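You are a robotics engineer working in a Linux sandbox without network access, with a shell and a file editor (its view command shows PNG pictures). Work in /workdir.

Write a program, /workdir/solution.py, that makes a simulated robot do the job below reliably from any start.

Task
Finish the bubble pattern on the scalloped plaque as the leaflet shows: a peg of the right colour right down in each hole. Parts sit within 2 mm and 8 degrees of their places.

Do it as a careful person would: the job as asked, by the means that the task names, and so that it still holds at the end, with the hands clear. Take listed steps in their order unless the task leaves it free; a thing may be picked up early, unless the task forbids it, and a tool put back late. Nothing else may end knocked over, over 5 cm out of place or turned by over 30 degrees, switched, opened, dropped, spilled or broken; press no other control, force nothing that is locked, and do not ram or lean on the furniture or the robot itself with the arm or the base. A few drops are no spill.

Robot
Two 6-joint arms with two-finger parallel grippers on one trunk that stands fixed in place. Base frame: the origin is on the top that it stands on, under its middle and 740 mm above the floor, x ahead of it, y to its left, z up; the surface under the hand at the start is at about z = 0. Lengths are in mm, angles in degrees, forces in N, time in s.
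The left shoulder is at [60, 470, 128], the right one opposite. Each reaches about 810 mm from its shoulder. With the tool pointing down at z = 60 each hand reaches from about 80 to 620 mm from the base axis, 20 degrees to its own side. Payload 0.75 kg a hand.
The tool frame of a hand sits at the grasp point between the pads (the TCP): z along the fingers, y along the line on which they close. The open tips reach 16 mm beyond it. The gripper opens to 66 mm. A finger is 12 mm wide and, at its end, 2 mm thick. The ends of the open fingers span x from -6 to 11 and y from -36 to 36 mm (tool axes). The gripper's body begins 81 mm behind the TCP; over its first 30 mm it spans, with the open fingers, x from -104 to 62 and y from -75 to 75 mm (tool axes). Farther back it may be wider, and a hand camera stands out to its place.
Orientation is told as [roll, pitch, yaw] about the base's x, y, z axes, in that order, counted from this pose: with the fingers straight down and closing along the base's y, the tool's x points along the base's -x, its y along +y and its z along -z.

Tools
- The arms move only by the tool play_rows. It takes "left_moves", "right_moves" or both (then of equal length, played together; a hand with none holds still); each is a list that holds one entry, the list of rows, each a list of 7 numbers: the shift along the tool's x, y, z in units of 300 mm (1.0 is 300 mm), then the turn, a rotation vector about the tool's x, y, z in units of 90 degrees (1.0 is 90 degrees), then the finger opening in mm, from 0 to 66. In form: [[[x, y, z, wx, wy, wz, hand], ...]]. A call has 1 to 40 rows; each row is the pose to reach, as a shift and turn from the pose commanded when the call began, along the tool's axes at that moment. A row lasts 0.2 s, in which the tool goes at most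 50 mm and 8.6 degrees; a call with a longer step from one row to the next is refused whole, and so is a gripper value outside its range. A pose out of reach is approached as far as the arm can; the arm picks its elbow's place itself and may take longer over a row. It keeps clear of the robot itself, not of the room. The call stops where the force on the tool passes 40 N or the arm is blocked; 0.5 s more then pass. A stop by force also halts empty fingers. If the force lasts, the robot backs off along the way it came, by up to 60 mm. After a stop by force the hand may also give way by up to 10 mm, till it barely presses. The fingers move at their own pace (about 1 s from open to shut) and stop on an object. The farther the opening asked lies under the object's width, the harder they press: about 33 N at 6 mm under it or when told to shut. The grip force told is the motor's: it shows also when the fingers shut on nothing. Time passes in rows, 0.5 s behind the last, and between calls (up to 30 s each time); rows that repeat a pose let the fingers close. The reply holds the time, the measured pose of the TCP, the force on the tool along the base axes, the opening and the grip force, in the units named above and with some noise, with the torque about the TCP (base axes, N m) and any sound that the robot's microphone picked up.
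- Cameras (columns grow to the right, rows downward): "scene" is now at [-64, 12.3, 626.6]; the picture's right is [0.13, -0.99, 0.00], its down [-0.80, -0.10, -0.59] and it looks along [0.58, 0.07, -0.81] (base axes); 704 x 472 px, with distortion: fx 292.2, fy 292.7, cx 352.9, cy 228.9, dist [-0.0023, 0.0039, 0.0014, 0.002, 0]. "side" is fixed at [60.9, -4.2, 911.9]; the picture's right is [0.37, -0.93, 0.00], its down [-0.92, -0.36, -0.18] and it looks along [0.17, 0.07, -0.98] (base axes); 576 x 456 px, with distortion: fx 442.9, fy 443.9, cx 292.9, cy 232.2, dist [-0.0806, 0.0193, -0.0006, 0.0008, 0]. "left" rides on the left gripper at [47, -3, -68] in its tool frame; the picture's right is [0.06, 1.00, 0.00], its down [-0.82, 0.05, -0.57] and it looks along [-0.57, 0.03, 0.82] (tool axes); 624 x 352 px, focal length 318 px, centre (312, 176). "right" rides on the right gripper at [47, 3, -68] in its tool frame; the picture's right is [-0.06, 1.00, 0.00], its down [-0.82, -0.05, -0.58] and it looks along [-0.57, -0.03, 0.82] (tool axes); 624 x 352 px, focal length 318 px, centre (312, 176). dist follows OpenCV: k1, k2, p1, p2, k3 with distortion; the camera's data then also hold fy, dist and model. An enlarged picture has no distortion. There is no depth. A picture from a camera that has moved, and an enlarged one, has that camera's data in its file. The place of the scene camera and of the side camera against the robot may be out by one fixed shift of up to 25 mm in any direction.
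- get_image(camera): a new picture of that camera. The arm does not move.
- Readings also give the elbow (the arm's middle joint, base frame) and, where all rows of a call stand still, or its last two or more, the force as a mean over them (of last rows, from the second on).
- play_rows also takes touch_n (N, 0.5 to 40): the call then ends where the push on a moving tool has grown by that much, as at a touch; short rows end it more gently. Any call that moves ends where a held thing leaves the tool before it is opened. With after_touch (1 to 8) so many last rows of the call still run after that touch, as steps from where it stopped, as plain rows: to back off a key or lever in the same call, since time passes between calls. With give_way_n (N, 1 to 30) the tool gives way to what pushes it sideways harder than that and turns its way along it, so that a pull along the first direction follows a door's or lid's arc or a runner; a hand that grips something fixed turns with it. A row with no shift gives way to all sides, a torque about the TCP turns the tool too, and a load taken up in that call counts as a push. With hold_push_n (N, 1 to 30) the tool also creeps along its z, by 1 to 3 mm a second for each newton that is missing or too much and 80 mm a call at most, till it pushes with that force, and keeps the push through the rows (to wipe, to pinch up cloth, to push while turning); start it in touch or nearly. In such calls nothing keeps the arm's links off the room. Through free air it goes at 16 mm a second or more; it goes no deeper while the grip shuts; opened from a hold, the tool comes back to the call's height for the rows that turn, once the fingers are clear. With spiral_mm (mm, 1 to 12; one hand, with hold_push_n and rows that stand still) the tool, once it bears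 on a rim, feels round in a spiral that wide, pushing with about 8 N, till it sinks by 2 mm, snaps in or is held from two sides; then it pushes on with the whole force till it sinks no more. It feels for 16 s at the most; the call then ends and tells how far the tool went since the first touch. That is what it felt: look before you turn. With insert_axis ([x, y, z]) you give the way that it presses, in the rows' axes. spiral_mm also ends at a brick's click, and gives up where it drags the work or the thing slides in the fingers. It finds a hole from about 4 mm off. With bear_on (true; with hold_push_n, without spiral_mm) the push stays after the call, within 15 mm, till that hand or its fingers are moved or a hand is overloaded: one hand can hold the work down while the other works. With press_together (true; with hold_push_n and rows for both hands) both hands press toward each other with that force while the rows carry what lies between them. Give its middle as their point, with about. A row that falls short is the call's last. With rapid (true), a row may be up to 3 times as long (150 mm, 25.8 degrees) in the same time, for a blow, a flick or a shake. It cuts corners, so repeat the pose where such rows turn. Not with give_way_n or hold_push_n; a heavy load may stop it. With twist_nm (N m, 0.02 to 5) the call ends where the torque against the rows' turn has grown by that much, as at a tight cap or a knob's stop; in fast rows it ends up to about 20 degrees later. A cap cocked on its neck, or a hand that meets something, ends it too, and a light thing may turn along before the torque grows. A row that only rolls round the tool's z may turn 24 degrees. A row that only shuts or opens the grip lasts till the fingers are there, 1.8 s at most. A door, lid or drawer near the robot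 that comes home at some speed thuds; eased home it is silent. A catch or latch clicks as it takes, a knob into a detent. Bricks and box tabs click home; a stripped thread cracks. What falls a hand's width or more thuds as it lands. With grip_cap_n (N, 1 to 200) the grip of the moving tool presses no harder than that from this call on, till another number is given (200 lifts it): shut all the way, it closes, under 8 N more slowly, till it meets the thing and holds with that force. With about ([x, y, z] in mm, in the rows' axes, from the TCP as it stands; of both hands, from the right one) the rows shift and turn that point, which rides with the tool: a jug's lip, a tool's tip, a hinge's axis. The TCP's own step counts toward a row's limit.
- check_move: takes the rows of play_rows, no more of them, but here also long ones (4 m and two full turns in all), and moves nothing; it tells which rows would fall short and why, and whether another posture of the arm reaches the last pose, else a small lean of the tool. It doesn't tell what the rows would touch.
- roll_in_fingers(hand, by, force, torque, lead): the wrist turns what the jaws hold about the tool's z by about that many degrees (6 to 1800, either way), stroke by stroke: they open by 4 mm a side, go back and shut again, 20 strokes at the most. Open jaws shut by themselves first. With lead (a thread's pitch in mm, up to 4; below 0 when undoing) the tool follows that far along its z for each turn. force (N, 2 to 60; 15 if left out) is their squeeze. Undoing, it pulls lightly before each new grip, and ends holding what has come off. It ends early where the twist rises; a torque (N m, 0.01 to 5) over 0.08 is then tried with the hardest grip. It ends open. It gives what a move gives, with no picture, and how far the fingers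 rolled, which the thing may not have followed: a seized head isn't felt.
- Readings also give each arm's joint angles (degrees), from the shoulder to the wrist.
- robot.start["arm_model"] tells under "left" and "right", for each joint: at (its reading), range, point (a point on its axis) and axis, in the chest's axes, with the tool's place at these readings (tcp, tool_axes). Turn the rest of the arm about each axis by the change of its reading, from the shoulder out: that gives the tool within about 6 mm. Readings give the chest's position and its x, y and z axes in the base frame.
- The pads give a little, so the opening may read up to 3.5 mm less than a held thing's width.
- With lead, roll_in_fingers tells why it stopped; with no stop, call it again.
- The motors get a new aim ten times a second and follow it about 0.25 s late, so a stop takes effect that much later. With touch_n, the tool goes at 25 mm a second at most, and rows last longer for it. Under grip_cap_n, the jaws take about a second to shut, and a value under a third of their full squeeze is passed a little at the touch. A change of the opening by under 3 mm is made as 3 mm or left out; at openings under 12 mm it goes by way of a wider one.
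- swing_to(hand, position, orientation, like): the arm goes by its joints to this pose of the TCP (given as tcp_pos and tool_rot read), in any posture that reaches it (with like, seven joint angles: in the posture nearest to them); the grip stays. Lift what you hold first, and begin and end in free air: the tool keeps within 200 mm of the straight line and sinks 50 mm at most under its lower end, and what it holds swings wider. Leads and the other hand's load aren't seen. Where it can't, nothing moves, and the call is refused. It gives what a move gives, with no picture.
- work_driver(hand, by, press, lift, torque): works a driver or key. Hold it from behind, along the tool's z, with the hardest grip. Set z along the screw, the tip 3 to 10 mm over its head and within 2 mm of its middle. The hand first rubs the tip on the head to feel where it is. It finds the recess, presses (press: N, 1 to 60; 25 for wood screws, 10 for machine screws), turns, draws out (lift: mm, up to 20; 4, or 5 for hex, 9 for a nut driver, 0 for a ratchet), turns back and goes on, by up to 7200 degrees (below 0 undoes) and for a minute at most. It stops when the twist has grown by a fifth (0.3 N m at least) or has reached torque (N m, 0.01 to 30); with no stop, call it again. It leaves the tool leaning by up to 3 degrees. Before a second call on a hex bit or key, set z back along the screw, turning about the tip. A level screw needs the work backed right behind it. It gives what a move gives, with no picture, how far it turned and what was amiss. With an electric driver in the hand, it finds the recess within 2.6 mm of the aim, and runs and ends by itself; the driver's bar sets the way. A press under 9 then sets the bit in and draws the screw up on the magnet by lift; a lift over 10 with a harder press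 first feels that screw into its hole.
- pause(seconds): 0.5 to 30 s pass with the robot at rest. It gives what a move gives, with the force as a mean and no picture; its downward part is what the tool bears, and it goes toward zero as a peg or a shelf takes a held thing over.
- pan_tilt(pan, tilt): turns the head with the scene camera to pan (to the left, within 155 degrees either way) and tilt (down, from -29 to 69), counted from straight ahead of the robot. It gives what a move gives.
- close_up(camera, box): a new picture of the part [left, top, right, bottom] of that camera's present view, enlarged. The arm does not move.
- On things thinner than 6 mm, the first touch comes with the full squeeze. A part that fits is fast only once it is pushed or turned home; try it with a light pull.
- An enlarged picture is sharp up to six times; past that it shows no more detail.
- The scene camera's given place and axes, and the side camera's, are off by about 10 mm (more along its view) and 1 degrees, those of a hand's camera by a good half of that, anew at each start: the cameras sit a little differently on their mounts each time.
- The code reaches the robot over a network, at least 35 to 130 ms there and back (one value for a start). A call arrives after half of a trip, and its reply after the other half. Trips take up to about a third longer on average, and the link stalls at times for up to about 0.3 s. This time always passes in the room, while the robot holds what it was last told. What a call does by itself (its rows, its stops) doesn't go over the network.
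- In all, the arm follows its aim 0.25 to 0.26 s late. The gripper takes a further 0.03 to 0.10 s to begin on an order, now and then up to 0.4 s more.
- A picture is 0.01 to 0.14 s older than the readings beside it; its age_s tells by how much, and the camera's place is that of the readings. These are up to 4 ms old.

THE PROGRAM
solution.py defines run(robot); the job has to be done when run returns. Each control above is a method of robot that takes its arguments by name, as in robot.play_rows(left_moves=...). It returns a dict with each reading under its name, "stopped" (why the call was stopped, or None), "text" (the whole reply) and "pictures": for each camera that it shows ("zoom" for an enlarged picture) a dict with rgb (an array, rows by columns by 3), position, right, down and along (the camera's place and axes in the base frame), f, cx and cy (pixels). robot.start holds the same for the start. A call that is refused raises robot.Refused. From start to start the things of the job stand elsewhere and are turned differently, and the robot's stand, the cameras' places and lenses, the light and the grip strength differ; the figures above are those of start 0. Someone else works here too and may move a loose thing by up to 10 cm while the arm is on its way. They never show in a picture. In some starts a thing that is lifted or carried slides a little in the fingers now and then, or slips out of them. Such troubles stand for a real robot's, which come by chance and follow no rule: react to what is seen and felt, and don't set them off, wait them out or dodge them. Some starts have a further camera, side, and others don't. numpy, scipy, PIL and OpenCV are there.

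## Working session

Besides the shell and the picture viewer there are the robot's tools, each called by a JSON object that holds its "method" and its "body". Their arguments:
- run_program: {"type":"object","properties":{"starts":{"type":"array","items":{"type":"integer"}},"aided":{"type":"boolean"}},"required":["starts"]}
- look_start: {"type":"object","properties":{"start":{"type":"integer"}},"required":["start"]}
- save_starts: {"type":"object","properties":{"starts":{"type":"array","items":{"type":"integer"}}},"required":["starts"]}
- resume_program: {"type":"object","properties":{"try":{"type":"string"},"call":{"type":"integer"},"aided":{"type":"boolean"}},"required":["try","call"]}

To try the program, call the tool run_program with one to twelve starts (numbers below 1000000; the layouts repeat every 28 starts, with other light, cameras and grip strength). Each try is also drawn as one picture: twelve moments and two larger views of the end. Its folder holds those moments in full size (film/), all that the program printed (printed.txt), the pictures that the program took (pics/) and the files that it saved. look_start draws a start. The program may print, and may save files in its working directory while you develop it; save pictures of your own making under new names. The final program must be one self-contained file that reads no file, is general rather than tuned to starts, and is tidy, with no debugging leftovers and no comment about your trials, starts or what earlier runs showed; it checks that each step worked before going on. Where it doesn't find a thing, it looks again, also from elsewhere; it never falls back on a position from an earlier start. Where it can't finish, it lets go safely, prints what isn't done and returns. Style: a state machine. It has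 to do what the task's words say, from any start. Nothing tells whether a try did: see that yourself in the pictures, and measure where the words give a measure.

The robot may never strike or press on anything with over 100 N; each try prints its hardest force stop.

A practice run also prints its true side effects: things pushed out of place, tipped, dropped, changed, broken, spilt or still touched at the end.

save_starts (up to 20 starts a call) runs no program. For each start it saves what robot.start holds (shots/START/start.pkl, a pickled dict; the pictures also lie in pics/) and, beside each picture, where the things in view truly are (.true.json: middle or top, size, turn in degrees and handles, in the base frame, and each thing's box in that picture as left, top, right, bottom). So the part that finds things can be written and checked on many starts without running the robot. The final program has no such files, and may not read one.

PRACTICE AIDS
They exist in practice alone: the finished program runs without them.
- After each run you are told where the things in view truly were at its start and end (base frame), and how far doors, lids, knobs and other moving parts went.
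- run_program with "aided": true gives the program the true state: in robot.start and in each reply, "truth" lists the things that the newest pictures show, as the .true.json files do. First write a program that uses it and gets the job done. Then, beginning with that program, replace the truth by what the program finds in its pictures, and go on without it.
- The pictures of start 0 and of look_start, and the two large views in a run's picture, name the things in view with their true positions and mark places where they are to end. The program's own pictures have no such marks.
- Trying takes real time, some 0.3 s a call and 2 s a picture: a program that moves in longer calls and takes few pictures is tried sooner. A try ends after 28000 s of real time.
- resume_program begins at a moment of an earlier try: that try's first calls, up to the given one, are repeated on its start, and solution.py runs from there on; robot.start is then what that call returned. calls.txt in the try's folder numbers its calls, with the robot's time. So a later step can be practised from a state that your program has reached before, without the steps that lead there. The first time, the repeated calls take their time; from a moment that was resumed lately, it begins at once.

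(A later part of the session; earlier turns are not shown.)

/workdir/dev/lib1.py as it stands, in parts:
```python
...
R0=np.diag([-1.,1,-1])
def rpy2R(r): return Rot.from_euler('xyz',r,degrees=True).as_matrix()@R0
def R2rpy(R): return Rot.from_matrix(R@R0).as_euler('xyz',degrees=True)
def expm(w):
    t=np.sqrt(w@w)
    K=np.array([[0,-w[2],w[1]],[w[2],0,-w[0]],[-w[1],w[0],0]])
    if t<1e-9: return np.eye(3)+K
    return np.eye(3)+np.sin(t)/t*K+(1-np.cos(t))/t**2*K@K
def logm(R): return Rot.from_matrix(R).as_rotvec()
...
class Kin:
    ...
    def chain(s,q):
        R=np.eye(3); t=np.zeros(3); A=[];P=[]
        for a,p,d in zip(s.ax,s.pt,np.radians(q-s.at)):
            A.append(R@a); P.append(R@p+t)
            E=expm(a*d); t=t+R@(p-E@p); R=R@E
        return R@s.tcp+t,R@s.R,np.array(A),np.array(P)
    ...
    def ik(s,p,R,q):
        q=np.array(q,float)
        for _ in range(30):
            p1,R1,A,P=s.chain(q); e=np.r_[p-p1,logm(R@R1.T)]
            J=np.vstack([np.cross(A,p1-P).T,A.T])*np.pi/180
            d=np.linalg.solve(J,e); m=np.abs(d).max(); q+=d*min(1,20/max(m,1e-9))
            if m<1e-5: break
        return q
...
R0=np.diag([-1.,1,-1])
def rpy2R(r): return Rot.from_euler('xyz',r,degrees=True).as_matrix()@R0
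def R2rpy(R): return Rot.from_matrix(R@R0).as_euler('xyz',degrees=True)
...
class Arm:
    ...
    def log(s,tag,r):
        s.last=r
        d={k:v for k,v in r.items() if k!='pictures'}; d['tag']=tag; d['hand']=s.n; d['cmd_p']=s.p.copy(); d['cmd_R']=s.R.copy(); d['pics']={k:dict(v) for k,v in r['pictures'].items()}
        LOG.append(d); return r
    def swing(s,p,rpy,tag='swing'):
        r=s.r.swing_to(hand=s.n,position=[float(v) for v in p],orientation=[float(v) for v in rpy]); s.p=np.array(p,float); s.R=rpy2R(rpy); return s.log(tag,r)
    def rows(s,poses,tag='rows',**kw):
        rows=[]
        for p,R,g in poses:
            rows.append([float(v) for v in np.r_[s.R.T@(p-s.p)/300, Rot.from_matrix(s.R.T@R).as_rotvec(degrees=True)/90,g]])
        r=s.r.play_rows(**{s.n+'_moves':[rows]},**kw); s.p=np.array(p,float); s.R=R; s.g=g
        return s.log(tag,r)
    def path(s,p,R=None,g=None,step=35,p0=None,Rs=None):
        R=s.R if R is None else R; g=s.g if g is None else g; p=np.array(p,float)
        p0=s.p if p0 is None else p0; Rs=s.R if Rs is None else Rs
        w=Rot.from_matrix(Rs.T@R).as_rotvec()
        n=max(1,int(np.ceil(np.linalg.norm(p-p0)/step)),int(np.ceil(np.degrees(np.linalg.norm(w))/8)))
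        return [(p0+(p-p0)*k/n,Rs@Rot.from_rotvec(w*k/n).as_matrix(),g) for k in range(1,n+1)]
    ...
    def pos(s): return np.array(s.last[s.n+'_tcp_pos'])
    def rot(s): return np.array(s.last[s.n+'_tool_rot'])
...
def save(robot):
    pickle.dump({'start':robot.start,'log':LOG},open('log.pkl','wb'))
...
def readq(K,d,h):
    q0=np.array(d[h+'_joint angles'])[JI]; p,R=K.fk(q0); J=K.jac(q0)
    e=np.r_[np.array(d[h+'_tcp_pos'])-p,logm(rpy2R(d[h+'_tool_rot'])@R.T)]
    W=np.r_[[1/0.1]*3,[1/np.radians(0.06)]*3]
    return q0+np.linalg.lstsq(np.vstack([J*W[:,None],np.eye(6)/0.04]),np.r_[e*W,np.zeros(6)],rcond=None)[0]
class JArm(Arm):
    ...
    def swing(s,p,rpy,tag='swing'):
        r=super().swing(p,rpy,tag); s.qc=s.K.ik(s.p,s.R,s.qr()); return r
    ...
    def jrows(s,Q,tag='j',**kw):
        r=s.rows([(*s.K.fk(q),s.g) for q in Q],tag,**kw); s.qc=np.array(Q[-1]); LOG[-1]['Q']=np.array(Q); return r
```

```bash
cd /workdir; cat > dev/a9.py <<'E'
import pickle,sys; sys.path.insert(0,'dev')
from lib1 import *
D=pickle.load(open(sys.argv[1],'rb'))
K=Kin(D['start'],'left')
L=[d for d in D['log'] if d['hand']=='left' and d['tag'].startswith('step')]
Q=np.array([readq(K,d,'left') for d in L])
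def ortho(M): u,_,v=np.linalg.svd(M); return u@v
H={'none':lambda R:R}
for s in (0.25,0.5,1): H[f'rpy{s}']=lambda R,s=s:rpy2R(np.round(R2rpy(R)/s)*s)
for s in (0.01,0.005):
    H[f'mat{s}']=lambda R,s=s:ortho(np.round(R/s)*s)
    H[f'quat{s}']=lambda R,s=s:Rot.from_quat(np.round(Rot.from_matrix(R).as_quat()/s)*s).as_matrix()
    H[f'rv{s}']=lambda R,s=s:expm(np.round(logm(R@R0)/s)*s)@R0
for n,f in H.items():
    qc=np.array([K.ik(d['cmd_p'],f(d['cmd_R']),q) for d,q in zip(L,Q)])
    print(n,(Q-qc).std(0))
for d,q in list(zip(L,Q))[36:72]+list(zip(L,Q))[108:180]:
    qc=K.ik(d['cmd_p'],d['cmd_R'],q); e=q-qc
    print(d['tag'],R2rpy(d['cmd_R']),d['cmd_p'],e[3:],q[3:5])
E
python3 dev/a9.py runs/008_start0/log.pkl | head -84
```

```text
none [0.15 0.33 0.21 0.13 0.2  0.06]
rpy0.25 [0.15 0.33 0.22 0.14 0.22 0.08]
rpy0.5 [0.15 0.33 0.24 0.16 0.25 0.11]
rpy1 [0.16 0.36 0.33 0.18 0.4  0.19]
mat0.01 [0.15 0.34 0.23 0.16 0.25 0.12]
quat0.01 [0.19 0.38 0.4  0.35 0.46 0.31]
rv0.01 [0.16 0.34 0.27 0.2  0.28 0.17]
mat0.005 [0.15 0.33 0.21 0.13 0.21 0.09]
quat0.005 [0.16 0.35 0.27 0.2  0.31 0.17]
rv0.005 [0.15 0.33 0.23 0.14 0.22 0.13]
step1 [ -0.     0.15 -60.  ] [305.09  51.3   61.58] [-0.12  0.03 -0.02] [-0.12 71.41]
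step1 [ -0.    0.3 -60. ] [305.    51.45  60.31] [-0.13 -0.21 -0.02] [-0.12 71.17]
step1 [ -0.     0.45 -60.  ] [304.91  51.61  59.04] [-0.13 -0.21 -0.02] [-0.13 71.17]
step1 [ -0.    0.6 -60. ] [304.82  51.76  57.77] [-0.11 -0.3  -0.01] [-0.1  71.08]
step1 [ -0.     0.75 -60.  ] [304.73  51.93  56.5 ] [-0.12 -0.6  -0.02] [-0.12 70.79]
step1 [ -0.01   0.9  -60.  ] [304.63  52.09  55.23] [-0.02  0.15 -0.  ] [-0.01 71.53]
step1 [ -0.01   1.05 -60.  ] [304.53  52.26  53.97] [-0.02  0.11 -0.  ] [-0.01 71.49]
step1 [ -0.01   1.2  -60.  ] [304.44  52.42  52.7 ] [-0.01 -0.13  0.  ] [-0.   71.25]
step1 [ -0.01   1.35 -60.  ] [304.33  52.6   51.43] [-0.02 -0.42 -0.  ] [-0.01 70.96]
step1 [ -0.01   1.5  -60.  ] [304.23  52.77  50.17] [-0.02  0.12 -0.  ] [-0.01 71.5 ]
step1 [ -0.01   1.65 -60.  ] [304.13  52.95  48.9 ] [-0.02  0.02 -0.01] [-0.02 71.4 ]
step1 [ -0.01   1.8  -60.  ] [304.02  53.13  47.64] [-0.02 -0.1  -0.  ] [-0.02 71.28]
step1 [ -0.01   1.95 -60.  ] [303.91  53.31  46.37] [-0.01 -0.38  0.  ] [-0.01 71.  ]
step1 [ -0.01   2.1  -60.  ] [303.81  53.5   45.11] [ 0.08 -0.3  -0.01] [ 0.09 71.09]
step1 [ -0.01   1.95 -60.  ] [303.91  53.31  46.37] [ 0.09 -0.08 -0.  ] [ 0.09 71.3 ]
step1 [ -0.01   1.8  -60.  ] [304.02  53.13  47.64] [ 0.09  0.02 -0.  ] [ 0.09 71.4 ]
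step1 [ -0.01   1.65 -60.  ] [304.13  52.95  48.9 ] [ 0.08  0.29 -0.01] [ 0.08 71.67]
step1 [ -0.01   1.5  -60.  ] [304.23  52.77  50.17] [-0.2   0.34 -0.01] [-0.19 71.72]
step1 [ -0.01   1.35 -60.  ] [304.33  52.6   51.43] [ 0.01 -0.01 -0.  ] [ 0.02 71.37]
step1 [ -0.01   1.2  -60.  ] [304.44  52.42  52.7 ] [ 0.01  0.1  -0.  ] [ 0.02 71.48]
step1 [ -0.01   1.05 -60.  ] [304.53  52.26  53.97] [-0.02 -0.11 -0.  ] [-0.02 71.28]
step1 [ -0.01   0.9  -60.  ] [304.63  52.09  55.23] [-0.02 -0.1  -0.  ] [-0.02 71.28]
step1 [ -0.     0.75 -60.  ] [304.73  51.93  56.5 ] [-0.02  0.1  -0.  ] [-0.02 71.48]
step1 [ -0.    0.6 -60. ] [304.82  51.76  57.77] [-0.03  0.01 -0.01] [-0.02 71.4 ]
step1 [ -0.     0.45 -60.  ] [304.91  51.61  59.04] [-0.02  0.23  0.  ] [-0.01 71.61]
step1 [ -0.    0.3 -60. ] [305.    51.45  60.31] [-0.03  0.39 -0.01] [-0.02 71.77]
step1 [ -0.     0.15 -60.  ] [305.09  51.3   61.58] [ 0.08  0.01 -0.01] [ 0.09 71.39]
step1 [ -0.  -0. -60.] [305.18  51.15  62.85] [ 0.08  0.24 -0.01] [ 0.09 71.62]
step1 [  0.    -0.15 -60.  ] [305.27  51.01  64.12] [ 0.09  0.39 -0.01] [ 0.09 71.78]
step1 [  0.   -0.3 -60. ] [305.35  50.86  65.39] [-0.02 -0.15 -0.01] [-0.02 71.23]
step1 [  0.    -0.45 -60.  ] [305.43  50.72  66.66] [-0.02  0.24 -0.01] [-0.02 71.62]
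step1 [  0.   -0.6 -60. ] [305.51  50.58  67.93] [-0.02  0.36 -0.  ] [-0.02 71.74]
step1 [  0.    -0.75 -60.  ] [305.59  50.45  69.21] [ 0.08  0.03 -0.01] [ 0.09 71.41]
step1 [  0.01  -0.9  -60.  ] [305.67  50.32  70.48] [ 0.1   0.04 -0.02] [ 0.11 71.42]
step1 [  0.01  -1.05 -60.  ] [305.74  50.19  71.75] [ 0.1   0.31 -0.02] [ 0.11 71.69]
step1 [  0.01  -1.2  -60.  ] [305.82  50.06  73.03] [-0.2   0.21 -0.02] [-0.2  71.59]
step3 [ -0.06  -0.   -59.98] [304.99  51.04  62.85] [-0.09  0.18 -0.11] [-0.02 71.56]
step3 [ -0.13  -0.   -59.96] [304.8   50.93  62.85] [-0.16  0.18 -0.11] [-0.02 71.56]
step3 [ -0.19  -0.   -59.94] [304.61  50.82  62.85] [-0.22  0.18 -0.11] [-0.02 71.56]
step3 [ -0.25  -0.   -59.91] [304.42  50.71  62.85] [-0.29  0.01 -0.1 ] [-0.01 71.39]
step3 [ -0.32  -0.   -59.89] [304.23  50.59  62.85] [-0.35  0.02 -0.1 ] [-0.01 71.4 ]
step3 [ -0.38  -0.   -59.87] [304.04  50.48  62.85] [-0.42  0.02 -0.1 ] [-0.01 71.4 ]
step3 [ -0.44  -0.   -59.85] [303.85  50.37  62.85] [-0.48  0.02 -0.1 ] [-0.01 71.41]
step3 [ -0.51  -0.   -59.83] [303.66  50.26  62.86] [-0.05  0.51 -0.12] [ 0.49 71.89]
step3 [ -0.57  -0.   -59.81] [303.47  50.15  62.86] [-0.11  0.54 -0.11] [ 0.49 71.92]
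step3 [ -0.63  -0.   -59.79] [303.28  50.04  62.86] [-0.18  0.55 -0.11] [ 0.49 71.93]
step3 [ -0.7   -0.   -59.77] [303.09  49.92  62.86] [-0.23  0.53  0.01] [ 0.51 71.91]
step3 [ -0.76  -0.   -59.74] [302.9   49.81  62.87] [-0.11  0.31 -0.01] [ 0.7  71.69]
step3 [ -0.82  -0.   -59.72] [302.71  49.7   62.87] [-0.17  0.25 -0.01] [ 0.7  71.63]
step3 [ -0.88  -0.   -59.7 ] [302.52  49.59  62.87] [-0.24  0.25 -0.01] [ 0.7  71.63]
step3 [ -0.82  -0.   -59.72] [302.71  49.7   62.87] [-0.17  0.25 -0.01] [ 0.7  71.63]
step3 [ -0.76  -0.   -59.74] [302.9   49.81  62.87] [-0.11  0.23 -0.01] [ 0.7  71.61]
step3 [ -0.7   -0.   -59.77] [303.09  49.92  62.86] [-0.04  0.22 -0.01] [ 0.7 71.6]
step3 [ -0.63  -0.   -59.79] [303.28  50.04  62.86] [ 0.03  0.23 -0.01] [ 0.7  71.61]
step3 [ -0.57  -0.   -59.81] [303.47  50.15  62.86] [ 0.09  0.23 -0.01] [ 0.7  71.61]
step3 [ -0.51  -0.   -59.83] [303.66  50.26  62.86] [-0.12  0.11  0.03] [ 0.42 71.5 ]
step3 [ -0.44  -0.   -59.85] [303.85  50.37  62.85] [-0.05  0.1   0.02] [ 0.42 71.49]
step3 [ -0.38  -0.   -59.87] [304.04  50.48  62.85] [0.01 0.1  0.02] [ 0.42 71.49]
step3 [ -0.32  -0.   -59.89] [304.23  50.59  62.85] [0.08 0.   0.02] [ 0.42 71.39]
step3 [ -0.25  -0.   -59.91] [304.42  50.71  62.85] [ 0.14 -0.02  0.02] [ 0.41 71.36]
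step3 [ -0.19  -0.   -59.94] [304.61  50.82  62.85] [ 0.21 -0.02  0.02] [ 0.41 71.36]
step3 [ -0.13  -0.   -59.96] [304.8   50.93  62.85] [ 0.28 -0.    0.02] [ 0.41 71.38]
step3 [ -0.06  -0.   -59.98] [304.99  51.04  62.85] [ 0.34 -0.    0.02] [ 0.41 71.38]
step3 [ -0.  -0. -60.] [305.18  51.15  62.85] [ 0.16 -0.08  0.01] [ 0.17 71.3 ]
step3 [  0.06   0.   -60.02] [305.37  51.26  62.85] [ 0.17 -0.2   0.02] [ 0.1  71.18]
step3 [  0.13   0.   -60.04] [305.56  51.37  62.85] [ 0.24 -0.23  0.02] [ 0.11 71.16]
step3 [  0.19   0.   -60.06] [305.75  51.48  62.85] [-0.1   0.07  0.09] [-0.29 71.45]
step3 [  0.25   0.   -60.09] [305.94  51.6   62.85] [0.07 0.07 0.08] [-0.19 71.45]
step3 [  0.32   0.   -60.11] [306.13  51.71  62.85] [0.14 0.08 0.08] [-0.19 71.46]
step3 [  0.38   0.   -60.13] [306.32  51.82  62.85] [0.2  0.08 0.08] [-0.19 71.46]
step3 [  0.44   0.   -60.15] [306.51  51.93  62.85] [-0.02  0.06  0.08] [-0.48 71.45]
step3 [  0.51   0.   -60.17] [306.7   52.04  62.86] [0.05 0.07 0.08] [-0.48 71.45]
step4 [ -0.     0.06 -60.  ] [305.08  51.33  62.85] [-0.08  0.31  0.  ] [-0.08 71.75]
step4 [ -0.     0.12 -60.  ] [304.97  51.5   62.85] [-0.07  0.24 -0.  ] [-0.06 71.74]Exception ignored on flushing sys.stdout:
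BrokenPipeError: [Errno 32] Broken pipe
```

```bash
cd /workdir; cat dev/lib1.py > solution.py; cat >> solution.py <<'E'
def run(robot):
    a=JArm(robot,'left'); b=JArm(robot,'right')
    b.swing([330,-400,230],[0,0,0]); a.swing([300,60,120],[0,0,-60])
    a.jrows([a.qc+np.array([0,5,3,0,-8,0])*k/3 for k in (1,2,3)])
    q0=a.qc.copy(); e6=np.eye(6)[5]
    A=np.array([.5,.9,-.9,.4,.35,.5])
    def dither(q,amps,n=1): return [q+A*m*(-1)**k for k,m in enumerate(amps) for _ in range(n)]+[q]
    for w in (3,8):
      for j in (1,3,4):
        a.jrows(dither(q0,np.linspace(2,.3,8),2),'dith')
        st=A[j]/6
        for sg in [1]*12+[-1]*16:
            q=a.qc+np.eye(6)[j]*st*sg
            a.jrows([q+e6*w,q],f'step{j}_{w}')
    save(robot)
E
cat > dev/a8.py <<'E'
import pickle,sys; sys.path.insert(0,'dev')
from lib1 import *
np.set_printoptions(linewidth=250)
D=pickle.load(open(sys.argv[1],'rb'))
K=Kin(D['start'],'left'); G={}
for d in D['log']:
    if d['hand']!='left': continue
    q=readq(K,d,'left'); qc=K.ik(d['cmd_p'],d['cmd_R'],q)
    G.setdefault(d['tag'],[]).append((q,qc,np.array(d['left_tcp_pos'])-d['cmd_p']))
for n,g in G.items():
    if not n.startswith('step'): continue
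    j=int(n[4]); q=np.array([x[0] for x in g]); qc=np.array([x[1] for x in g])
    print(n,'q ',q[:,j]-qc[0,j]); print('  err',(q-qc)[:,j]); print('  e4 ',(q-qc)[:,3]); print('  e5 ',(q-qc)[:,4]); print('  others range',np.ptp(q,axis=0))
E
```

```text
(no output)
```

{"method": "run_program", "body": {"starts": [0], "aided": true}}

```text
start 0: the program ran to its end; ended at 192 s after 177 calls; force stops 0; side effects: none; picture: runs/009_start0/film.png
truly, at the start (base frame, mm): scalloped plaque middle [313.0, 67.0, 9.0], turned -82.0 degrees; blue bubble peg middle [236.0, 277.0, 20.0], turned -70.0 degrees; blue bubble peg middle [97.0, -141.0, 12.0], turned -123.0 degrees; blue bubble peg middle [334.0, 264.0, 20.0], turned -70.0 degrees; red bubble peg middle [277.0, 292.0, 19.0], turned -70.0 degrees; red bubble peg middle [314.0, -119.0, 19.0], turned -78.0 degrees; red bubble peg middle [375.0, 278.0, 19.0], turned -70.0 degrees; red bubble peg middle [280.0, -173.0, 19.0], turned -78.0 degrees; green bubble peg middle [292.0, 249.0, 20.0], turned -70.0 degrees; green bubble peg middle [228.0, -137.0, 20.0], turned -78.0 degrees; green bubble peg middle [357.0, -110.0, 20.0], turned -78.0 degrees; pink bubble peg middle [360.0, 322.0, 21.0], turned -70.0 degrees; pink bubble peg middle [253.0, -57.0, 13.0], turned -62.0 degrees; pink bubble peg middle [318.0, 307.0, 21.0], turned -70.0 degrees; yellow bubble peg middle [323.0, -164.0, 20.0], turned -78.0 degrees; drop holder middle [297.0, -146.0, 9.0], turned -78.0 degrees
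truly, at the end (base frame, mm): scalloped plaque middle [313.0, 67.0, 9.0], turned -82.0 degrees; blue bubble peg middle [236.0, 277.0, 20.0], turned -70.0 degrees; blue bubble peg middle [97.0, -141.0, 12.0], turned -123.0 degrees; blue bubble peg middle [334.0, 264.0, 20.0], turned -70.0 degrees; red bubble peg middle [277.0, 292.0, 19.0], turned -70.0 degrees; red bubble peg middle [314.0, -119.0, 19.0], turned -78.0 degrees; red bubble peg middle [375.0, 278.0, 19.0], turned -70.0 degrees; red bubble peg middle [280.0, -173.0, 19.0], turned -78.0 degrees; green bubble peg middle [292.0, 249.0, 20.0], turned -70.0 degrees; green bubble peg middle [228.0, -137.0, 20.0], turned -78.0 degrees; green bubble peg middle [357.0, -110.0, 20.0], turned -78.0 degrees; pink bubble peg middle [360.0, 322.0, 21.0], turned -70.0 degrees; pink bubble peg middle [253.0, -57.0, 13.0], turned -62.0 degrees; pink bubble peg middle [318.0, 307.0, 21.0], turned -70.0 degrees; yellow bubble peg middle [251.0, 234.0, 20.0], turned -70.0 degrees; drop holder middle [297.0, -146.0, 9.0], turned -78.0 degrees
```

```bash
cd /workdir; d=$(ls -d runs/*/ | tail -1); python3 dev/a8.py $d/log.pkl
```

```text
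step1_3 q  [1.11 1.1  1.13 1.14 1.17 1.27 1.37 1.49 1.72 1.92 1.93 2.17 2.16 2.2  2.21 2.21 2.16 2.17 2.18 2.15 2.13 2.04 1.99 1.85 1.43 1.37 1.34 1.14]
  err [1.11 0.95 0.83 0.69 0.57 0.52 0.47 0.44 0.52 0.57 0.43 0.52 0.66 0.85 1.01 1.16 1.26 1.42 1.58 1.7  1.83 1.89 1.99 2.   1.73 1.82 1.94 1.89]
  e4  [-0.11 -0.1  -0.01  0.    0.1  -0.11 -0.06 -0.11 -0.1   0.01 -0.1  -0.19 -0.11  0.08  0.1  -0.   -0.01 -0.01 -0.1   0.   -0.1  -0.2  -0.11 -0.09 -0.09  0.   -0.1  -0.18]
  e5  [ 0.21  0.19  0.11 -0.27 -0.08 -0.06  0.1  -0.19 -0.23  0.11 -0.38  0.01 -0.21 -0.08 -0.01 -0.39  0.03  0.02 -0.23 -0.18 -0.19 -0.3  -0.01 -0.07 -0.31 -0.2  -0.01 -0.11]
  others range [0.06 1.11 0.12 0.3  0.6  0.61]
step3_3 q  [ 0.05  0.14  0.14  0.14  0.14  0.45  0.41  0.41  0.55  0.62  0.64  0.64  0.64  0.64  0.54  0.54  0.54  0.24  0.3   0.13  0.15  0.02  0.05 -0.07  0.04 -0.26 -0.17 -0.38]
  err [ 0.05  0.07  0.01 -0.06 -0.12  0.11  0.01 -0.06  0.01  0.02 -0.03 -0.09 -0.02  0.04  0.01  0.07  0.14 -0.09  0.03 -0.07  0.02 -0.05  0.05 -0.01  0.17 -0.06  0.1  -0.04]
  e4  [ 0.05  0.07  0.01 -0.06 -0.12  0.11  0.01 -0.06  0.01  0.02 -0.03 -0.09 -0.02  0.04  0.01  0.07  0.14 -0.09  0.03 -0.07  0.02 -0.05  0.05 -0.01  0.17 -0.06  0.1  -0.04]
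  e5  [ 0.1   0.11  0.32 -0.32  0.28  0.22 -0.22  0.2  -0.07 -0.09 -0.09 -0.09 -0.09 -0.08 -0.18 -0.09 -0.11  0.12  0.23  0.14  0.13 -0.18  0.07 -0.08 -0.11 -0.19  0.38 -0.01]
  others range [0.04 0.12 0.13 1.02 0.7  0.42]
step4_3 q  [ 0.25  0.25  0.25  0.16  0.22  0.43  0.27  0.57  0.44  0.57  0.57  0.76  0.56  0.54  0.54  0.66  0.41  0.31  0.32  0.32  0.36  0.45  0.15 -0.04 -0.37 -0.05 -0.06  0.26]
  err [ 0.25  0.19  0.13 -0.01 -0.01  0.14 -0.08  0.16 -0.03  0.04 -0.01  0.11 -0.02  0.02  0.08  0.25  0.06  0.02  0.09  0.15  0.25  0.39  0.15  0.02 -0.25  0.12  0.17  0.55]
  e4  [-0.12 -0.    0.09  0.11 -0.1  -0.02  0.    0.01  0.1  -0.17 -0.    0.    0.07  0.12  0.21 -0.03  0.19 -0.    0.1   0.1  -0.09 -0.   -0.    0.01  0.11  0.11 -0.1  -0.08]
  e5  [ 0.25  0.19  0.13 -0.01 -0.01  0.14 -0.08  0.16 -0.03  0.04 -0.01  0.11 -0.02  0.02  0.08  0.25  0.06  0.02  0.09  0.15  0.25  0.39  0.15  0.02 -0.25  0.12  0.17  0.55]
  others range [0.04 0.13 0.25 0.38 1.13 0.5 ]
step1_8 q  [0.87 0.86 0.89 0.9  0.96 1.25 1.26 1.48 1.66 1.69 1.94 2.18 2.18 2.19 2.19 2.21 2.2  2.19 2.17 2.16 2.13 1.95 1.92 1.66 1.55 1.37 1.36 1.35]
  err [0.87 0.71 0.59 0.45 0.36 0.5  0.36 0.43 0.46 0.34 0.44 0.53 0.68 0.84 0.99 1.16 1.3  1.44 1.57 1.71 1.83 1.8  1.92 1.81 1.85 1.82 1.96 2.1 ]
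  e4  [-0.1  -0.12 -0.   -0.11  0.09 -0.12 -0.01 -0.12 -0.02  0.1  -0.09 -0.02 -0.21  0.01 -0.01 -0.11  0.   -0.01 -0.03 -0.1  -0.    0.   -0.    0.09 -0.1  -0.11 -0.2  -0.11]
  e5  [-0.02  0.17 -0.01 -0.01 -0.17 -0.   -0.17 -0.29 -0.08 -0.29 -0.27  0.2  -0.   -0.2  -0.03  0.1   0.1   0.2   0.31 -0.21  0.23 -0.    0.11 -0.39 -0.21 -0.09  0.09  0.1 ]
  others range [0.05 1.34 0.27 0.31 0.7  0.54]
step3_8 q  [-0.06 -0.06  0.04  0.24  0.4   0.36  0.34  0.46  0.43  0.55  0.62  0.72  0.64  0.61  0.45  0.43  0.51  0.34  0.21  0.24  0.24  0.12 -0.07  0.03 -0.07 -0.07 -0.27 -0.26]
  err [-0.06 -0.13 -0.09  0.04  0.14  0.02 -0.06 -0.01 -0.11 -0.05 -0.05 -0.01 -0.03  0.01 -0.09 -0.03  0.11  0.   -0.06  0.04  0.11  0.05 -0.07  0.09  0.07  0.13  0.    0.07]
  e4  [-0.06 -0.13 -0.09  0.04  0.14  0.02 -0.06 -0.01 -0.11 -0.05 -0.05 -0.01 -0.03  0.01 -0.09 -0.03  0.11  0.   -0.06  0.04  0.11  0.05 -0.07  0.09  0.07  0.13  0.    0.07]
  e5  [ 0.    0.04  0.3  -0.12  0.01  0.11  0.19  0.12  0.09 -0.1   0.31 -0.09  0.22  0.02  0.31  0.01  0.21  0.19  0.2  -0.17 -0.16  0.11 -0.09 -0.12 -0.19 -0.09  0.12  0.12]
  others range [0.04 0.19 0.21 0.99 0.5  0.61]
step4_8 q  [ 0.46 -0.06  0.38 -0.07  0.17  0.21  0.51  0.41  0.54  0.45  1.02  0.87  0.74  0.75  0.51  0.43  0.73  0.35  0.34  0.25  0.25  0.35  0.24  0.2   0.14 -0.07 -0.16 -0.29]
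  err [ 0.46 -0.11  0.26 -0.25 -0.06 -0.08  0.16  0.    0.08 -0.07  0.44  0.22  0.16  0.23  0.04  0.02  0.38  0.06  0.1   0.08  0.13  0.29  0.24  0.26  0.26  0.1   0.07  0.01]
  e4  [-0.11  0.11  0.17  0.01  0.09  0.09  0.1   0.    0.11  0.08  0.11 -0.01 -0.1   0.1   0.02  0.19 -0.09  0.12  0.01  0.12  0.01  0.1  -0.11  0.01  0.1   0.    0.09  0.21]
  e5  [ 0.46 -0.11  0.26 -0.25 -0.06 -0.08  0.16  0.    0.08 -0.07  0.44  0.22  0.16  0.23  0.04  0.02  0.38  0.06  0.1   0.08  0.13  0.29  0.24  0.26  0.26  0.1   0.07  0.01]
  others range [0.07 0.1  0.1  0.33 1.31 0.56]
```

```bash
cd /workdir; cat > dev/a10.py <<'E'
import pickle,sys; sys.path.insert(0,'dev')
from lib1 import *
def grav(K,q):
    p,R,A,Pj=K.chain(q)
    pts=[(Pj[1]+Pj[2])/2,(Pj[2]+Pj[4])/2,(Pj[4]+p)/2-R[:,2]*20]; ms=[0.8,0.8,0.9]
    return np.array([sum(m*np.cross(x-Pj[j],[0,0,-9.81e-3])@A[j] for k,(m,x) in enumerate(zip(ms,pts)) if j<=[1,3,5][k]) for j in range(6)])
for run in ('006_start4','006_start16'):
  D=pickle.load(open(f'runs/{run}/log.pkl','rb'))
  for h in ('left','right'):
    K=Kin(D['start'],h); prev=None; rows=[]
    for d in D['log']:
        if d['hand']!=h or 't' not in d: continue
        if 'out of reach' in d['text']: break
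        q=readq(K,d,h); qc=K.ik(d['cmd_p'],d['cmd_R'],q)
        if prev is not None and d['tag'] in('go','swing'):
            if d['tag']=='go':
                p0,Ra=prev; w=logm(Ra.T@d['cmd_R']); f=0.93
                qb=K.ik(p0+(d['cmd_p']-p0)*f,Ra@expm(w*f),qc); v=qc-qb
            else: v=(qc-pq)*0.07
            rows.append((q-qc,v,grav(K,q)))
        prev=(d['cmd_p'],d['cmd_R']); pq=qc
    if len(rows)<12: continue
    E,V,G=[np.array(x) for x in zip(*rows)]
    print(run,h,len(E))
    for j in range(6):
        ok=np.abs(V[:,j])>0.25
        s=np.sign(V[ok,j]); g=G[ok,j]; A=np.c_[g,-s,np.ones(ok.sum())]
        x=np.linalg.lstsq(np.vstack([A,[0.01,0,0]]),np.r_[E[ok,j],0],rcond=None)[0]
        print('  j',j,ok.sum(),'g range',g.min().round(2),g.max().round(2),'coef',x,'rms',(E[ok,j]-A@x).std().round(2))
        if j in(1,2): print('    ',np.c_[g,s,E[ok,j]][np.lexsort((g,s))].T)
E
python3 dev/a10.py
```

```text
006_start4 left 35
  j 0 23 g range 0.0 0.0 coef [ 0.    0.2  -0.05] rms 0.18
  j 1 26 g range 3.48 9.48 coef [ 0.26  0.73 -0.76] rms 0.16
     [[ 3.48  5.19  5.78  6.12  6.24  6.3   6.86  7.16  7.79  7.81  7.95  7.96  8.12  8.25  6.42  7.06  7.14  7.63  7.94  7.95  7.96  8.47  8.99  9.1   9.26  9.48]
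 [-1.   -1.   -1.   -1.   -1.   -1.   -1.   -1.   -1.   -1.   -1.   -1.   -1.   -1.    1.    1.    1.    1.    1.    1.    1.    1.    1.    1.    1.    1.  ]
 [ 0.94  0.91  1.54  1.65  1.59  1.69  1.84  1.6   2.14  2.1   2.22  1.82  2.12  2.31  0.24  0.29  0.58  0.35  0.66  0.82  0.75  0.57  0.86  0.64  0.77  1.  ]]
  j 2 28 g range 3.46 3.81 coef [ 0.42  0.32 -1.08] rms 0.32
     [[ 3.49  3.52  3.52  3.53  3.53  3.66  3.72  3.76  3.79  3.8   3.81  3.46  3.55  3.57  3.62  3.62  3.66  3.69  3.7   3.72  3.74  3.74  3.75  3.77  3.77  3.78  3.78  3.81]
 [-1.   -1.   -1.   -1.   -1.   -1.   -1.   -1.   -1.   -1.   -1.    1.    1.    1.    1.    1.    1.    1.    1.    1.    1.    1.    1.    1.    1.    1.    1.    1.  ]
 [ 1.    0.68  0.43  0.81  0.2   0.57  1.15  0.62  1.08  0.74  1.26  0.35  0.22 -0.21  0.05  0.77  0.15 -0.18  0.69 -0.34  0.29  0.24 -0.54  0.3   0.08  0.17  0.44  0.02]]
  j 3 24 g range -0.2 0.23 coef [0.46 0.12 0.06] rms 0.12
  j 4 30 g range -0.29 0.15 coef [-0.04  0.02  0.01] rms 0.23
  j 5 31 g range -0.0 0.0 coef [-0.58  0.32 -0.06] rms 0.19
006_start16 right 18
  j 0 12 g range 0.0 0.0 coef [0.   0.26 0.09] rms 0.1
  j 1 14 g range 4.36 8.85 coef [ 0.27  0.75 -0.82] rms 0.1
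     [[ 4.36  5.62  5.63  6.37  6.98  7.43  6.48  7.32  7.44  7.52  7.83  7.9   7.99  8.85]
 [-1.   -1.   -1.   -1.   -1.   -1.    1.    1.    1.    1.    1.    1.    1.    1.  ]
 [ 1.09  1.38  1.31  1.76  1.74  2.03  0.21  0.42  0.44  0.38  0.6   0.76  0.48  0.62]]
  j 2 15 g range 3.4 3.83 coef [ 0.25  0.45 -0.45] rms 0.25
     [[ 3.51  3.62  3.62  3.65  3.79  3.81  3.81  3.4   3.48  3.58  3.63  3.64  3.64  3.79  3.83]
 [-1.   -1.   -1.   -1.   -1.   -1.   -1.    1.    1.    1.    1.    1.    1.    1.    1.  ]
 [ 0.99  1.26  0.81  1.03  0.69  1.07  0.63  0.11 -0.56 -0.1  -0.08  0.51 -0.12  0.17  0.19]]
  j 3 12 g range -0.27 0.18 coef [ 0.39  0.16 -0.07] rms 0.15
  j 4 13 g range -0.19 0.28 coef [-0.8   0.25  0.15] rms 0.19
  j 5 16 g range -0.0 0.0 coef [0.01 0.41 0.1 ] rms 0.11
```

```bash
mkdir -p /workdir/src; cd /workdir; python3 - <<'E'
import pickle,numpy as np
P,TY,V=pickle.load(open('dev/views2.pkl','rb'))
# turn the model so that its x axis is the plaque's own (BA found it 1.1 degrees off)
for p,t in zip(P[:23],TY[:23]): print(t,p[:2].round(2).tolist())
print(np.degrees(np.arctan2(P[23,1],P[23,0])),np.hypot(*P[23,:2]),np.degrees(np.arctan2(P[45,1],P[45,0])),np.hypot(*P[45,:2]))
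E
cat > src/a_geom.py <<'E'
import itertools

import cv2
import numpy as np
from scipy import ndimage
from scipy.optimize import least_squares
from scipy.spatial.transform import Rotation

# ---------------------------------------------------------------- geometry

UP = np.array([0.0, 0.0, 1.0])
TOOL_DOWN = np.diag([-1.0, 1.0, -1.0])


def unit(v):
    return np.asarray(v, float) / max(np.linalg.norm(v), 1e-9)


def rot_y(deg):
    c, s = np.cos(np.radians(deg)), np.sin(np.radians(deg))
    return np.array([[c, 0, s], [0, 1, 0], [-s, 0, c]])


def rot_z(deg):
    c, s = np.cos(np.radians(deg)), np.sin(np.radians(deg))
    return np.array([[c, -s, 0], [s, c, 0], [0, 0, 1]])


def rot_vec(deg):
    """Rotation matrix of a rotation vector given in degrees."""
    return cv2.Rodrigues(np.radians(np.asarray(deg, float)))[0]


def vec_of(rot):
    """Rotation vector, in degrees, of a rotation matrix."""
    return Rotation.from_matrix(rot).as_rotvec(degrees=True)


def wrap(deg):
    return (deg + 180.0) % 360.0 - 180.0


def bearing(v):
    return float(np.degrees(np.arctan2(v[1], v[0])))


def angle_between(a, b):
    return float(np.degrees(np.arccos(np.clip(unit(a) @ unit(b), -1, 1))))


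def tool_axes(heading, lean=0.0):
    """Tool pointing down with its camera looking along `heading`; `lean` swings the tips that way."""
    return rot_z(heading) @ rot_y(-lean) @ TOOL_DOWN


class Pose:
    """A rigid frame: `rot` holds its axes as columns and `pos` is its origin."""

    def __init__(self, rot, pos):
        self.rot, self.pos = np.asarray(rot, float), np.asarray(pos, float)

    def __matmul__(self, other):
        if isinstance(other, Pose):
            return Pose(self.rot @ other.rot, self.rot @ other.pos + self.pos)
        return np.asarray(other, float) @ self.rot.T + self.pos

    def inverse(self):
        return Pose(self.rot.T, -self.rot.T @ self.pos)

    def shifted(self, by):
        return Pose(self.rot, self.pos + by)

    def nudged(self, step):
        """The frame turned by step[:3] (degrees) and shifted by step[3:], both in its own axes."""
        return self @ Pose(rot_vec(step[:3]), step[3:])

    def towards(self, other, part):
        turn = vec_of(self.rot.T @ other.rot)
        return Pose(self.rot @ rot_vec(turn * part), self.pos + (other.pos - self.pos) * part)


class View:
    """A picture with its pinhole camera."""

    def __init__(self, picture):
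        self.rgb = picture["rgb"]
        self.focal = np.array([picture["f"], picture.get("fy", picture["f"])], float)
        self.centre = np.array([picture["cx"], picture["cy"]], float) - 0.5
        axes = np.array([picture["right"], picture["down"], picture["along"]], float).T
        self.told = Pose(Rotation.from_matrix(axes).as_matrix(), picture["position"])
        self.pose = self.told

    def project(self, points, pose=None):
        pose = pose or self.pose
        local = (np.asarray(points, float) - pose.pos) @ pose.rot
        return local[..., :2] / np.maximum(local[..., 2:], 1.0) * self.focal + self.centre

    def depth(self, points, pose=None):
        pose = pose or self.pose
        return (np.asarray(points, float) - pose.pos) @ pose.rot[:, 2]

    def rays(self, pixels, pose=None):
        flat = (np.asarray(pixels, float) - self.centre) / self.focal
        return np.concatenate([flat, np.ones_like(flat[..., :1])], -1) @ (pose or self.pose).rot.T

    def on_level(self, pixels, z, pose=None):
        pose = pose or self.pose
        rays = self.rays(pixels, pose)
        return pose.pos + rays * ((z - pose.pos[2]) / np.minimum(rays[..., 2:], -1e-3))

    def shows(self, pixels, margin=0):
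        height, width = self.rgb.shape[:2]
        u, v = pixels[..., 0], pixels[..., 1]
        return (u >= margin) & (u <= width - 1 - margin) & (v >= margin) & (v <= height - 1 - margin)


class Kinematics:
    """Closed-form model of one arm, sized from the robot's own description of it."""

    def __init__(self, start, side):
        model = start["arm_model"][side]
        used = [0, 1, 3, 4, 5, 6]
        points, at = np.array(model["point"])[used], np.array(model["at"])[used]
        mirror = float(np.sign(model["axis"][0][2]))
        self.signs = np.array([mirror, 1, 1, mirror, 1, mirror])
        self.limits = np.array(model["range"], float)[used]
        self.shoulder = points[1] + UP * start["chest position"][2]
        upper = rot_z(-mirror * at[0]) @ (points[2] - points[1])
        self.upper = np.linalg.norm(upper)
        self.crank = np.degrees(np.arctan2(upper[0], upper[2])) - at[1]
        self.fore = np.linalg.norm(points[4] - points[2])
        self.hand = np.linalg.norm(np.array(model["tcp"]) - points[4])

    def links(self, q):
        """Elbow, wrist and tool pose at the joint angles q."""
        a = q * self.signs
        waist = rot_z(a[0])
        elbow = self.shoulder + waist @ rot_y(a[1] + self.crank)[:, 2] * self.upper
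        fore = waist @ rot_y(a[1] + a[2])
        wrist = elbow + fore[:, 2] * self.fore
        tool = fore @ rot_z(a[3]) @ rot_y(a[4]) @ rot_z(a[5])
        return elbow, wrist, Pose(tool, wrist + tool[:, 2] * self.hand)

    def forward(self, q):
        return self.links(q)[2]

    def inverse(self, pose, flipped=False):
        """Elbow-up joint angles for a tool pose, or None where the wrist is out of reach."""
        reach = pose.pos - pose.rot[:, 2] * self.hand - self.shoulder
        span = np.linalg.norm(reach)
        bend = (span ** 2 - self.upper ** 2 - self.fore ** 2) / (2 * self.upper * self.fore)
        if abs(bend) > 1:
            return None
        bend = np.arccos(bend)
        rise = np.arctan2(np.hypot(*reach[:2]), reach[2])
        rise -= np.arctan2(self.fore * np.sin(bend), self.upper + self.fore * np.cos(bend))
        waist, rise, bend = bearing(reach), np.degrees(rise), np.degrees(bend)
        rest = (rot_z(waist) @ rot_y(rise + bend)).T @ pose.rot
        way = -1.0 if flipped else 1.0
        pitch = way * np.degrees(np.arccos(np.clip(rest[2, 2], -1, 1)))
        roll = bearing(way * rest[:2, 2])
        spin = bearing((-way * rest[2, 0], way * rest[2, 1]))
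        return np.array([waist, rise - self.crank, bend + self.crank, roll, pitch, spin]) * self.signs

    def jacobian(self, q):
        """Shift (mm) and turn (degrees) of the tool for one degree at each joint."""
        here = self.forward(q)
        moved = [self.forward(q + step * 0.01) for step in np.eye(6)]
        return np.array([np.r_[m.pos - here.pos, vec_of(m.rot @ here.rot.T)] for m in moved]).T / 0.01
E
cat > dev/t1.py <<'E'
import pickle,sys; sys.path.insert(0,'src')
from a_geom import *
np.set_printoptions(precision=2,suppress=True,linewidth=200)
D=pickle.load(open('runs/006_start4/log.pkl','rb'))
for h in ('left','right'):
    K=Kinematics(D['start'],h); print(K.upper,K.crank,K.fore,K.hand,K.shoulder); E=[]
    for d in D['log']:
        if 't' not in d or d['hand']!=h: continue
        q=np.array(d[h+'_joint angles'])[[0,1,3,4,5,6]]
        P=Pose(Rotation.from_euler('xyz',d[h+'_tool_rot'],degrees=True).as_matrix()@TOOL_DOWN,d[h+'_tcp_pos'])
        F=K.forward(q); qi=K.inverse(F)
        E.append(np.r_[F.pos-P.pos,vec_of(F.rot@P.rot.T),np.abs(qi-q).max()])
    print(np.mean(E,0),np.std(E,0))
E
python3 dev/t1.py
```

```text
0 [-59.35, -42.06]
0 [-17.79, -49.15]
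0 [26.15, -55.62]
0 [11.87, -19.77]
0 [62.06, -41.66]
0 [47.45, -5.96]
0 [68.88, 26.04]
0 [16.74, 18.45]
0 [39.58, 49.54]
0 [-5.69, 52.71]
0 [-49.97, 50.74]
0 [-23.98, 3.23]
0 [-62.0, 5.09]
1 [-6.52, -25.49]
1 [9.82, -65.49]
1 [35.63, 70.21]
1 [13.36, 49.99]
1 [-3.67, 17.6]
2 [-43.57, -17.52]
2 [-31.19, -66.38]
2 [-13.21, 74.34]
2 [-26.35, 55.43]
2 [-39.41, 23.56]
9.4 97.0 17.584739361108454 97.00874765711622
305.8624037046724 11.230303796629427 299.94139427561515 199.6483408395872 [ 60.  470.  127.9]
[-0.07  0.1  -0.07  0.01  0.04 -0.04  0.  ] [0.26 0.18 0.26 0.05 0.04 0.04 0.  ]
305.9113760552229 11.224631635174468 299.97886592225126 199.74368575752274 [  60.  -470.   127.9]
[-0.05 -0.03 -0.02 -0.01  0.01  0.04  0.  ] [0.26 0.18 0.29 0.06 0.05 0.05 0.  ]
```

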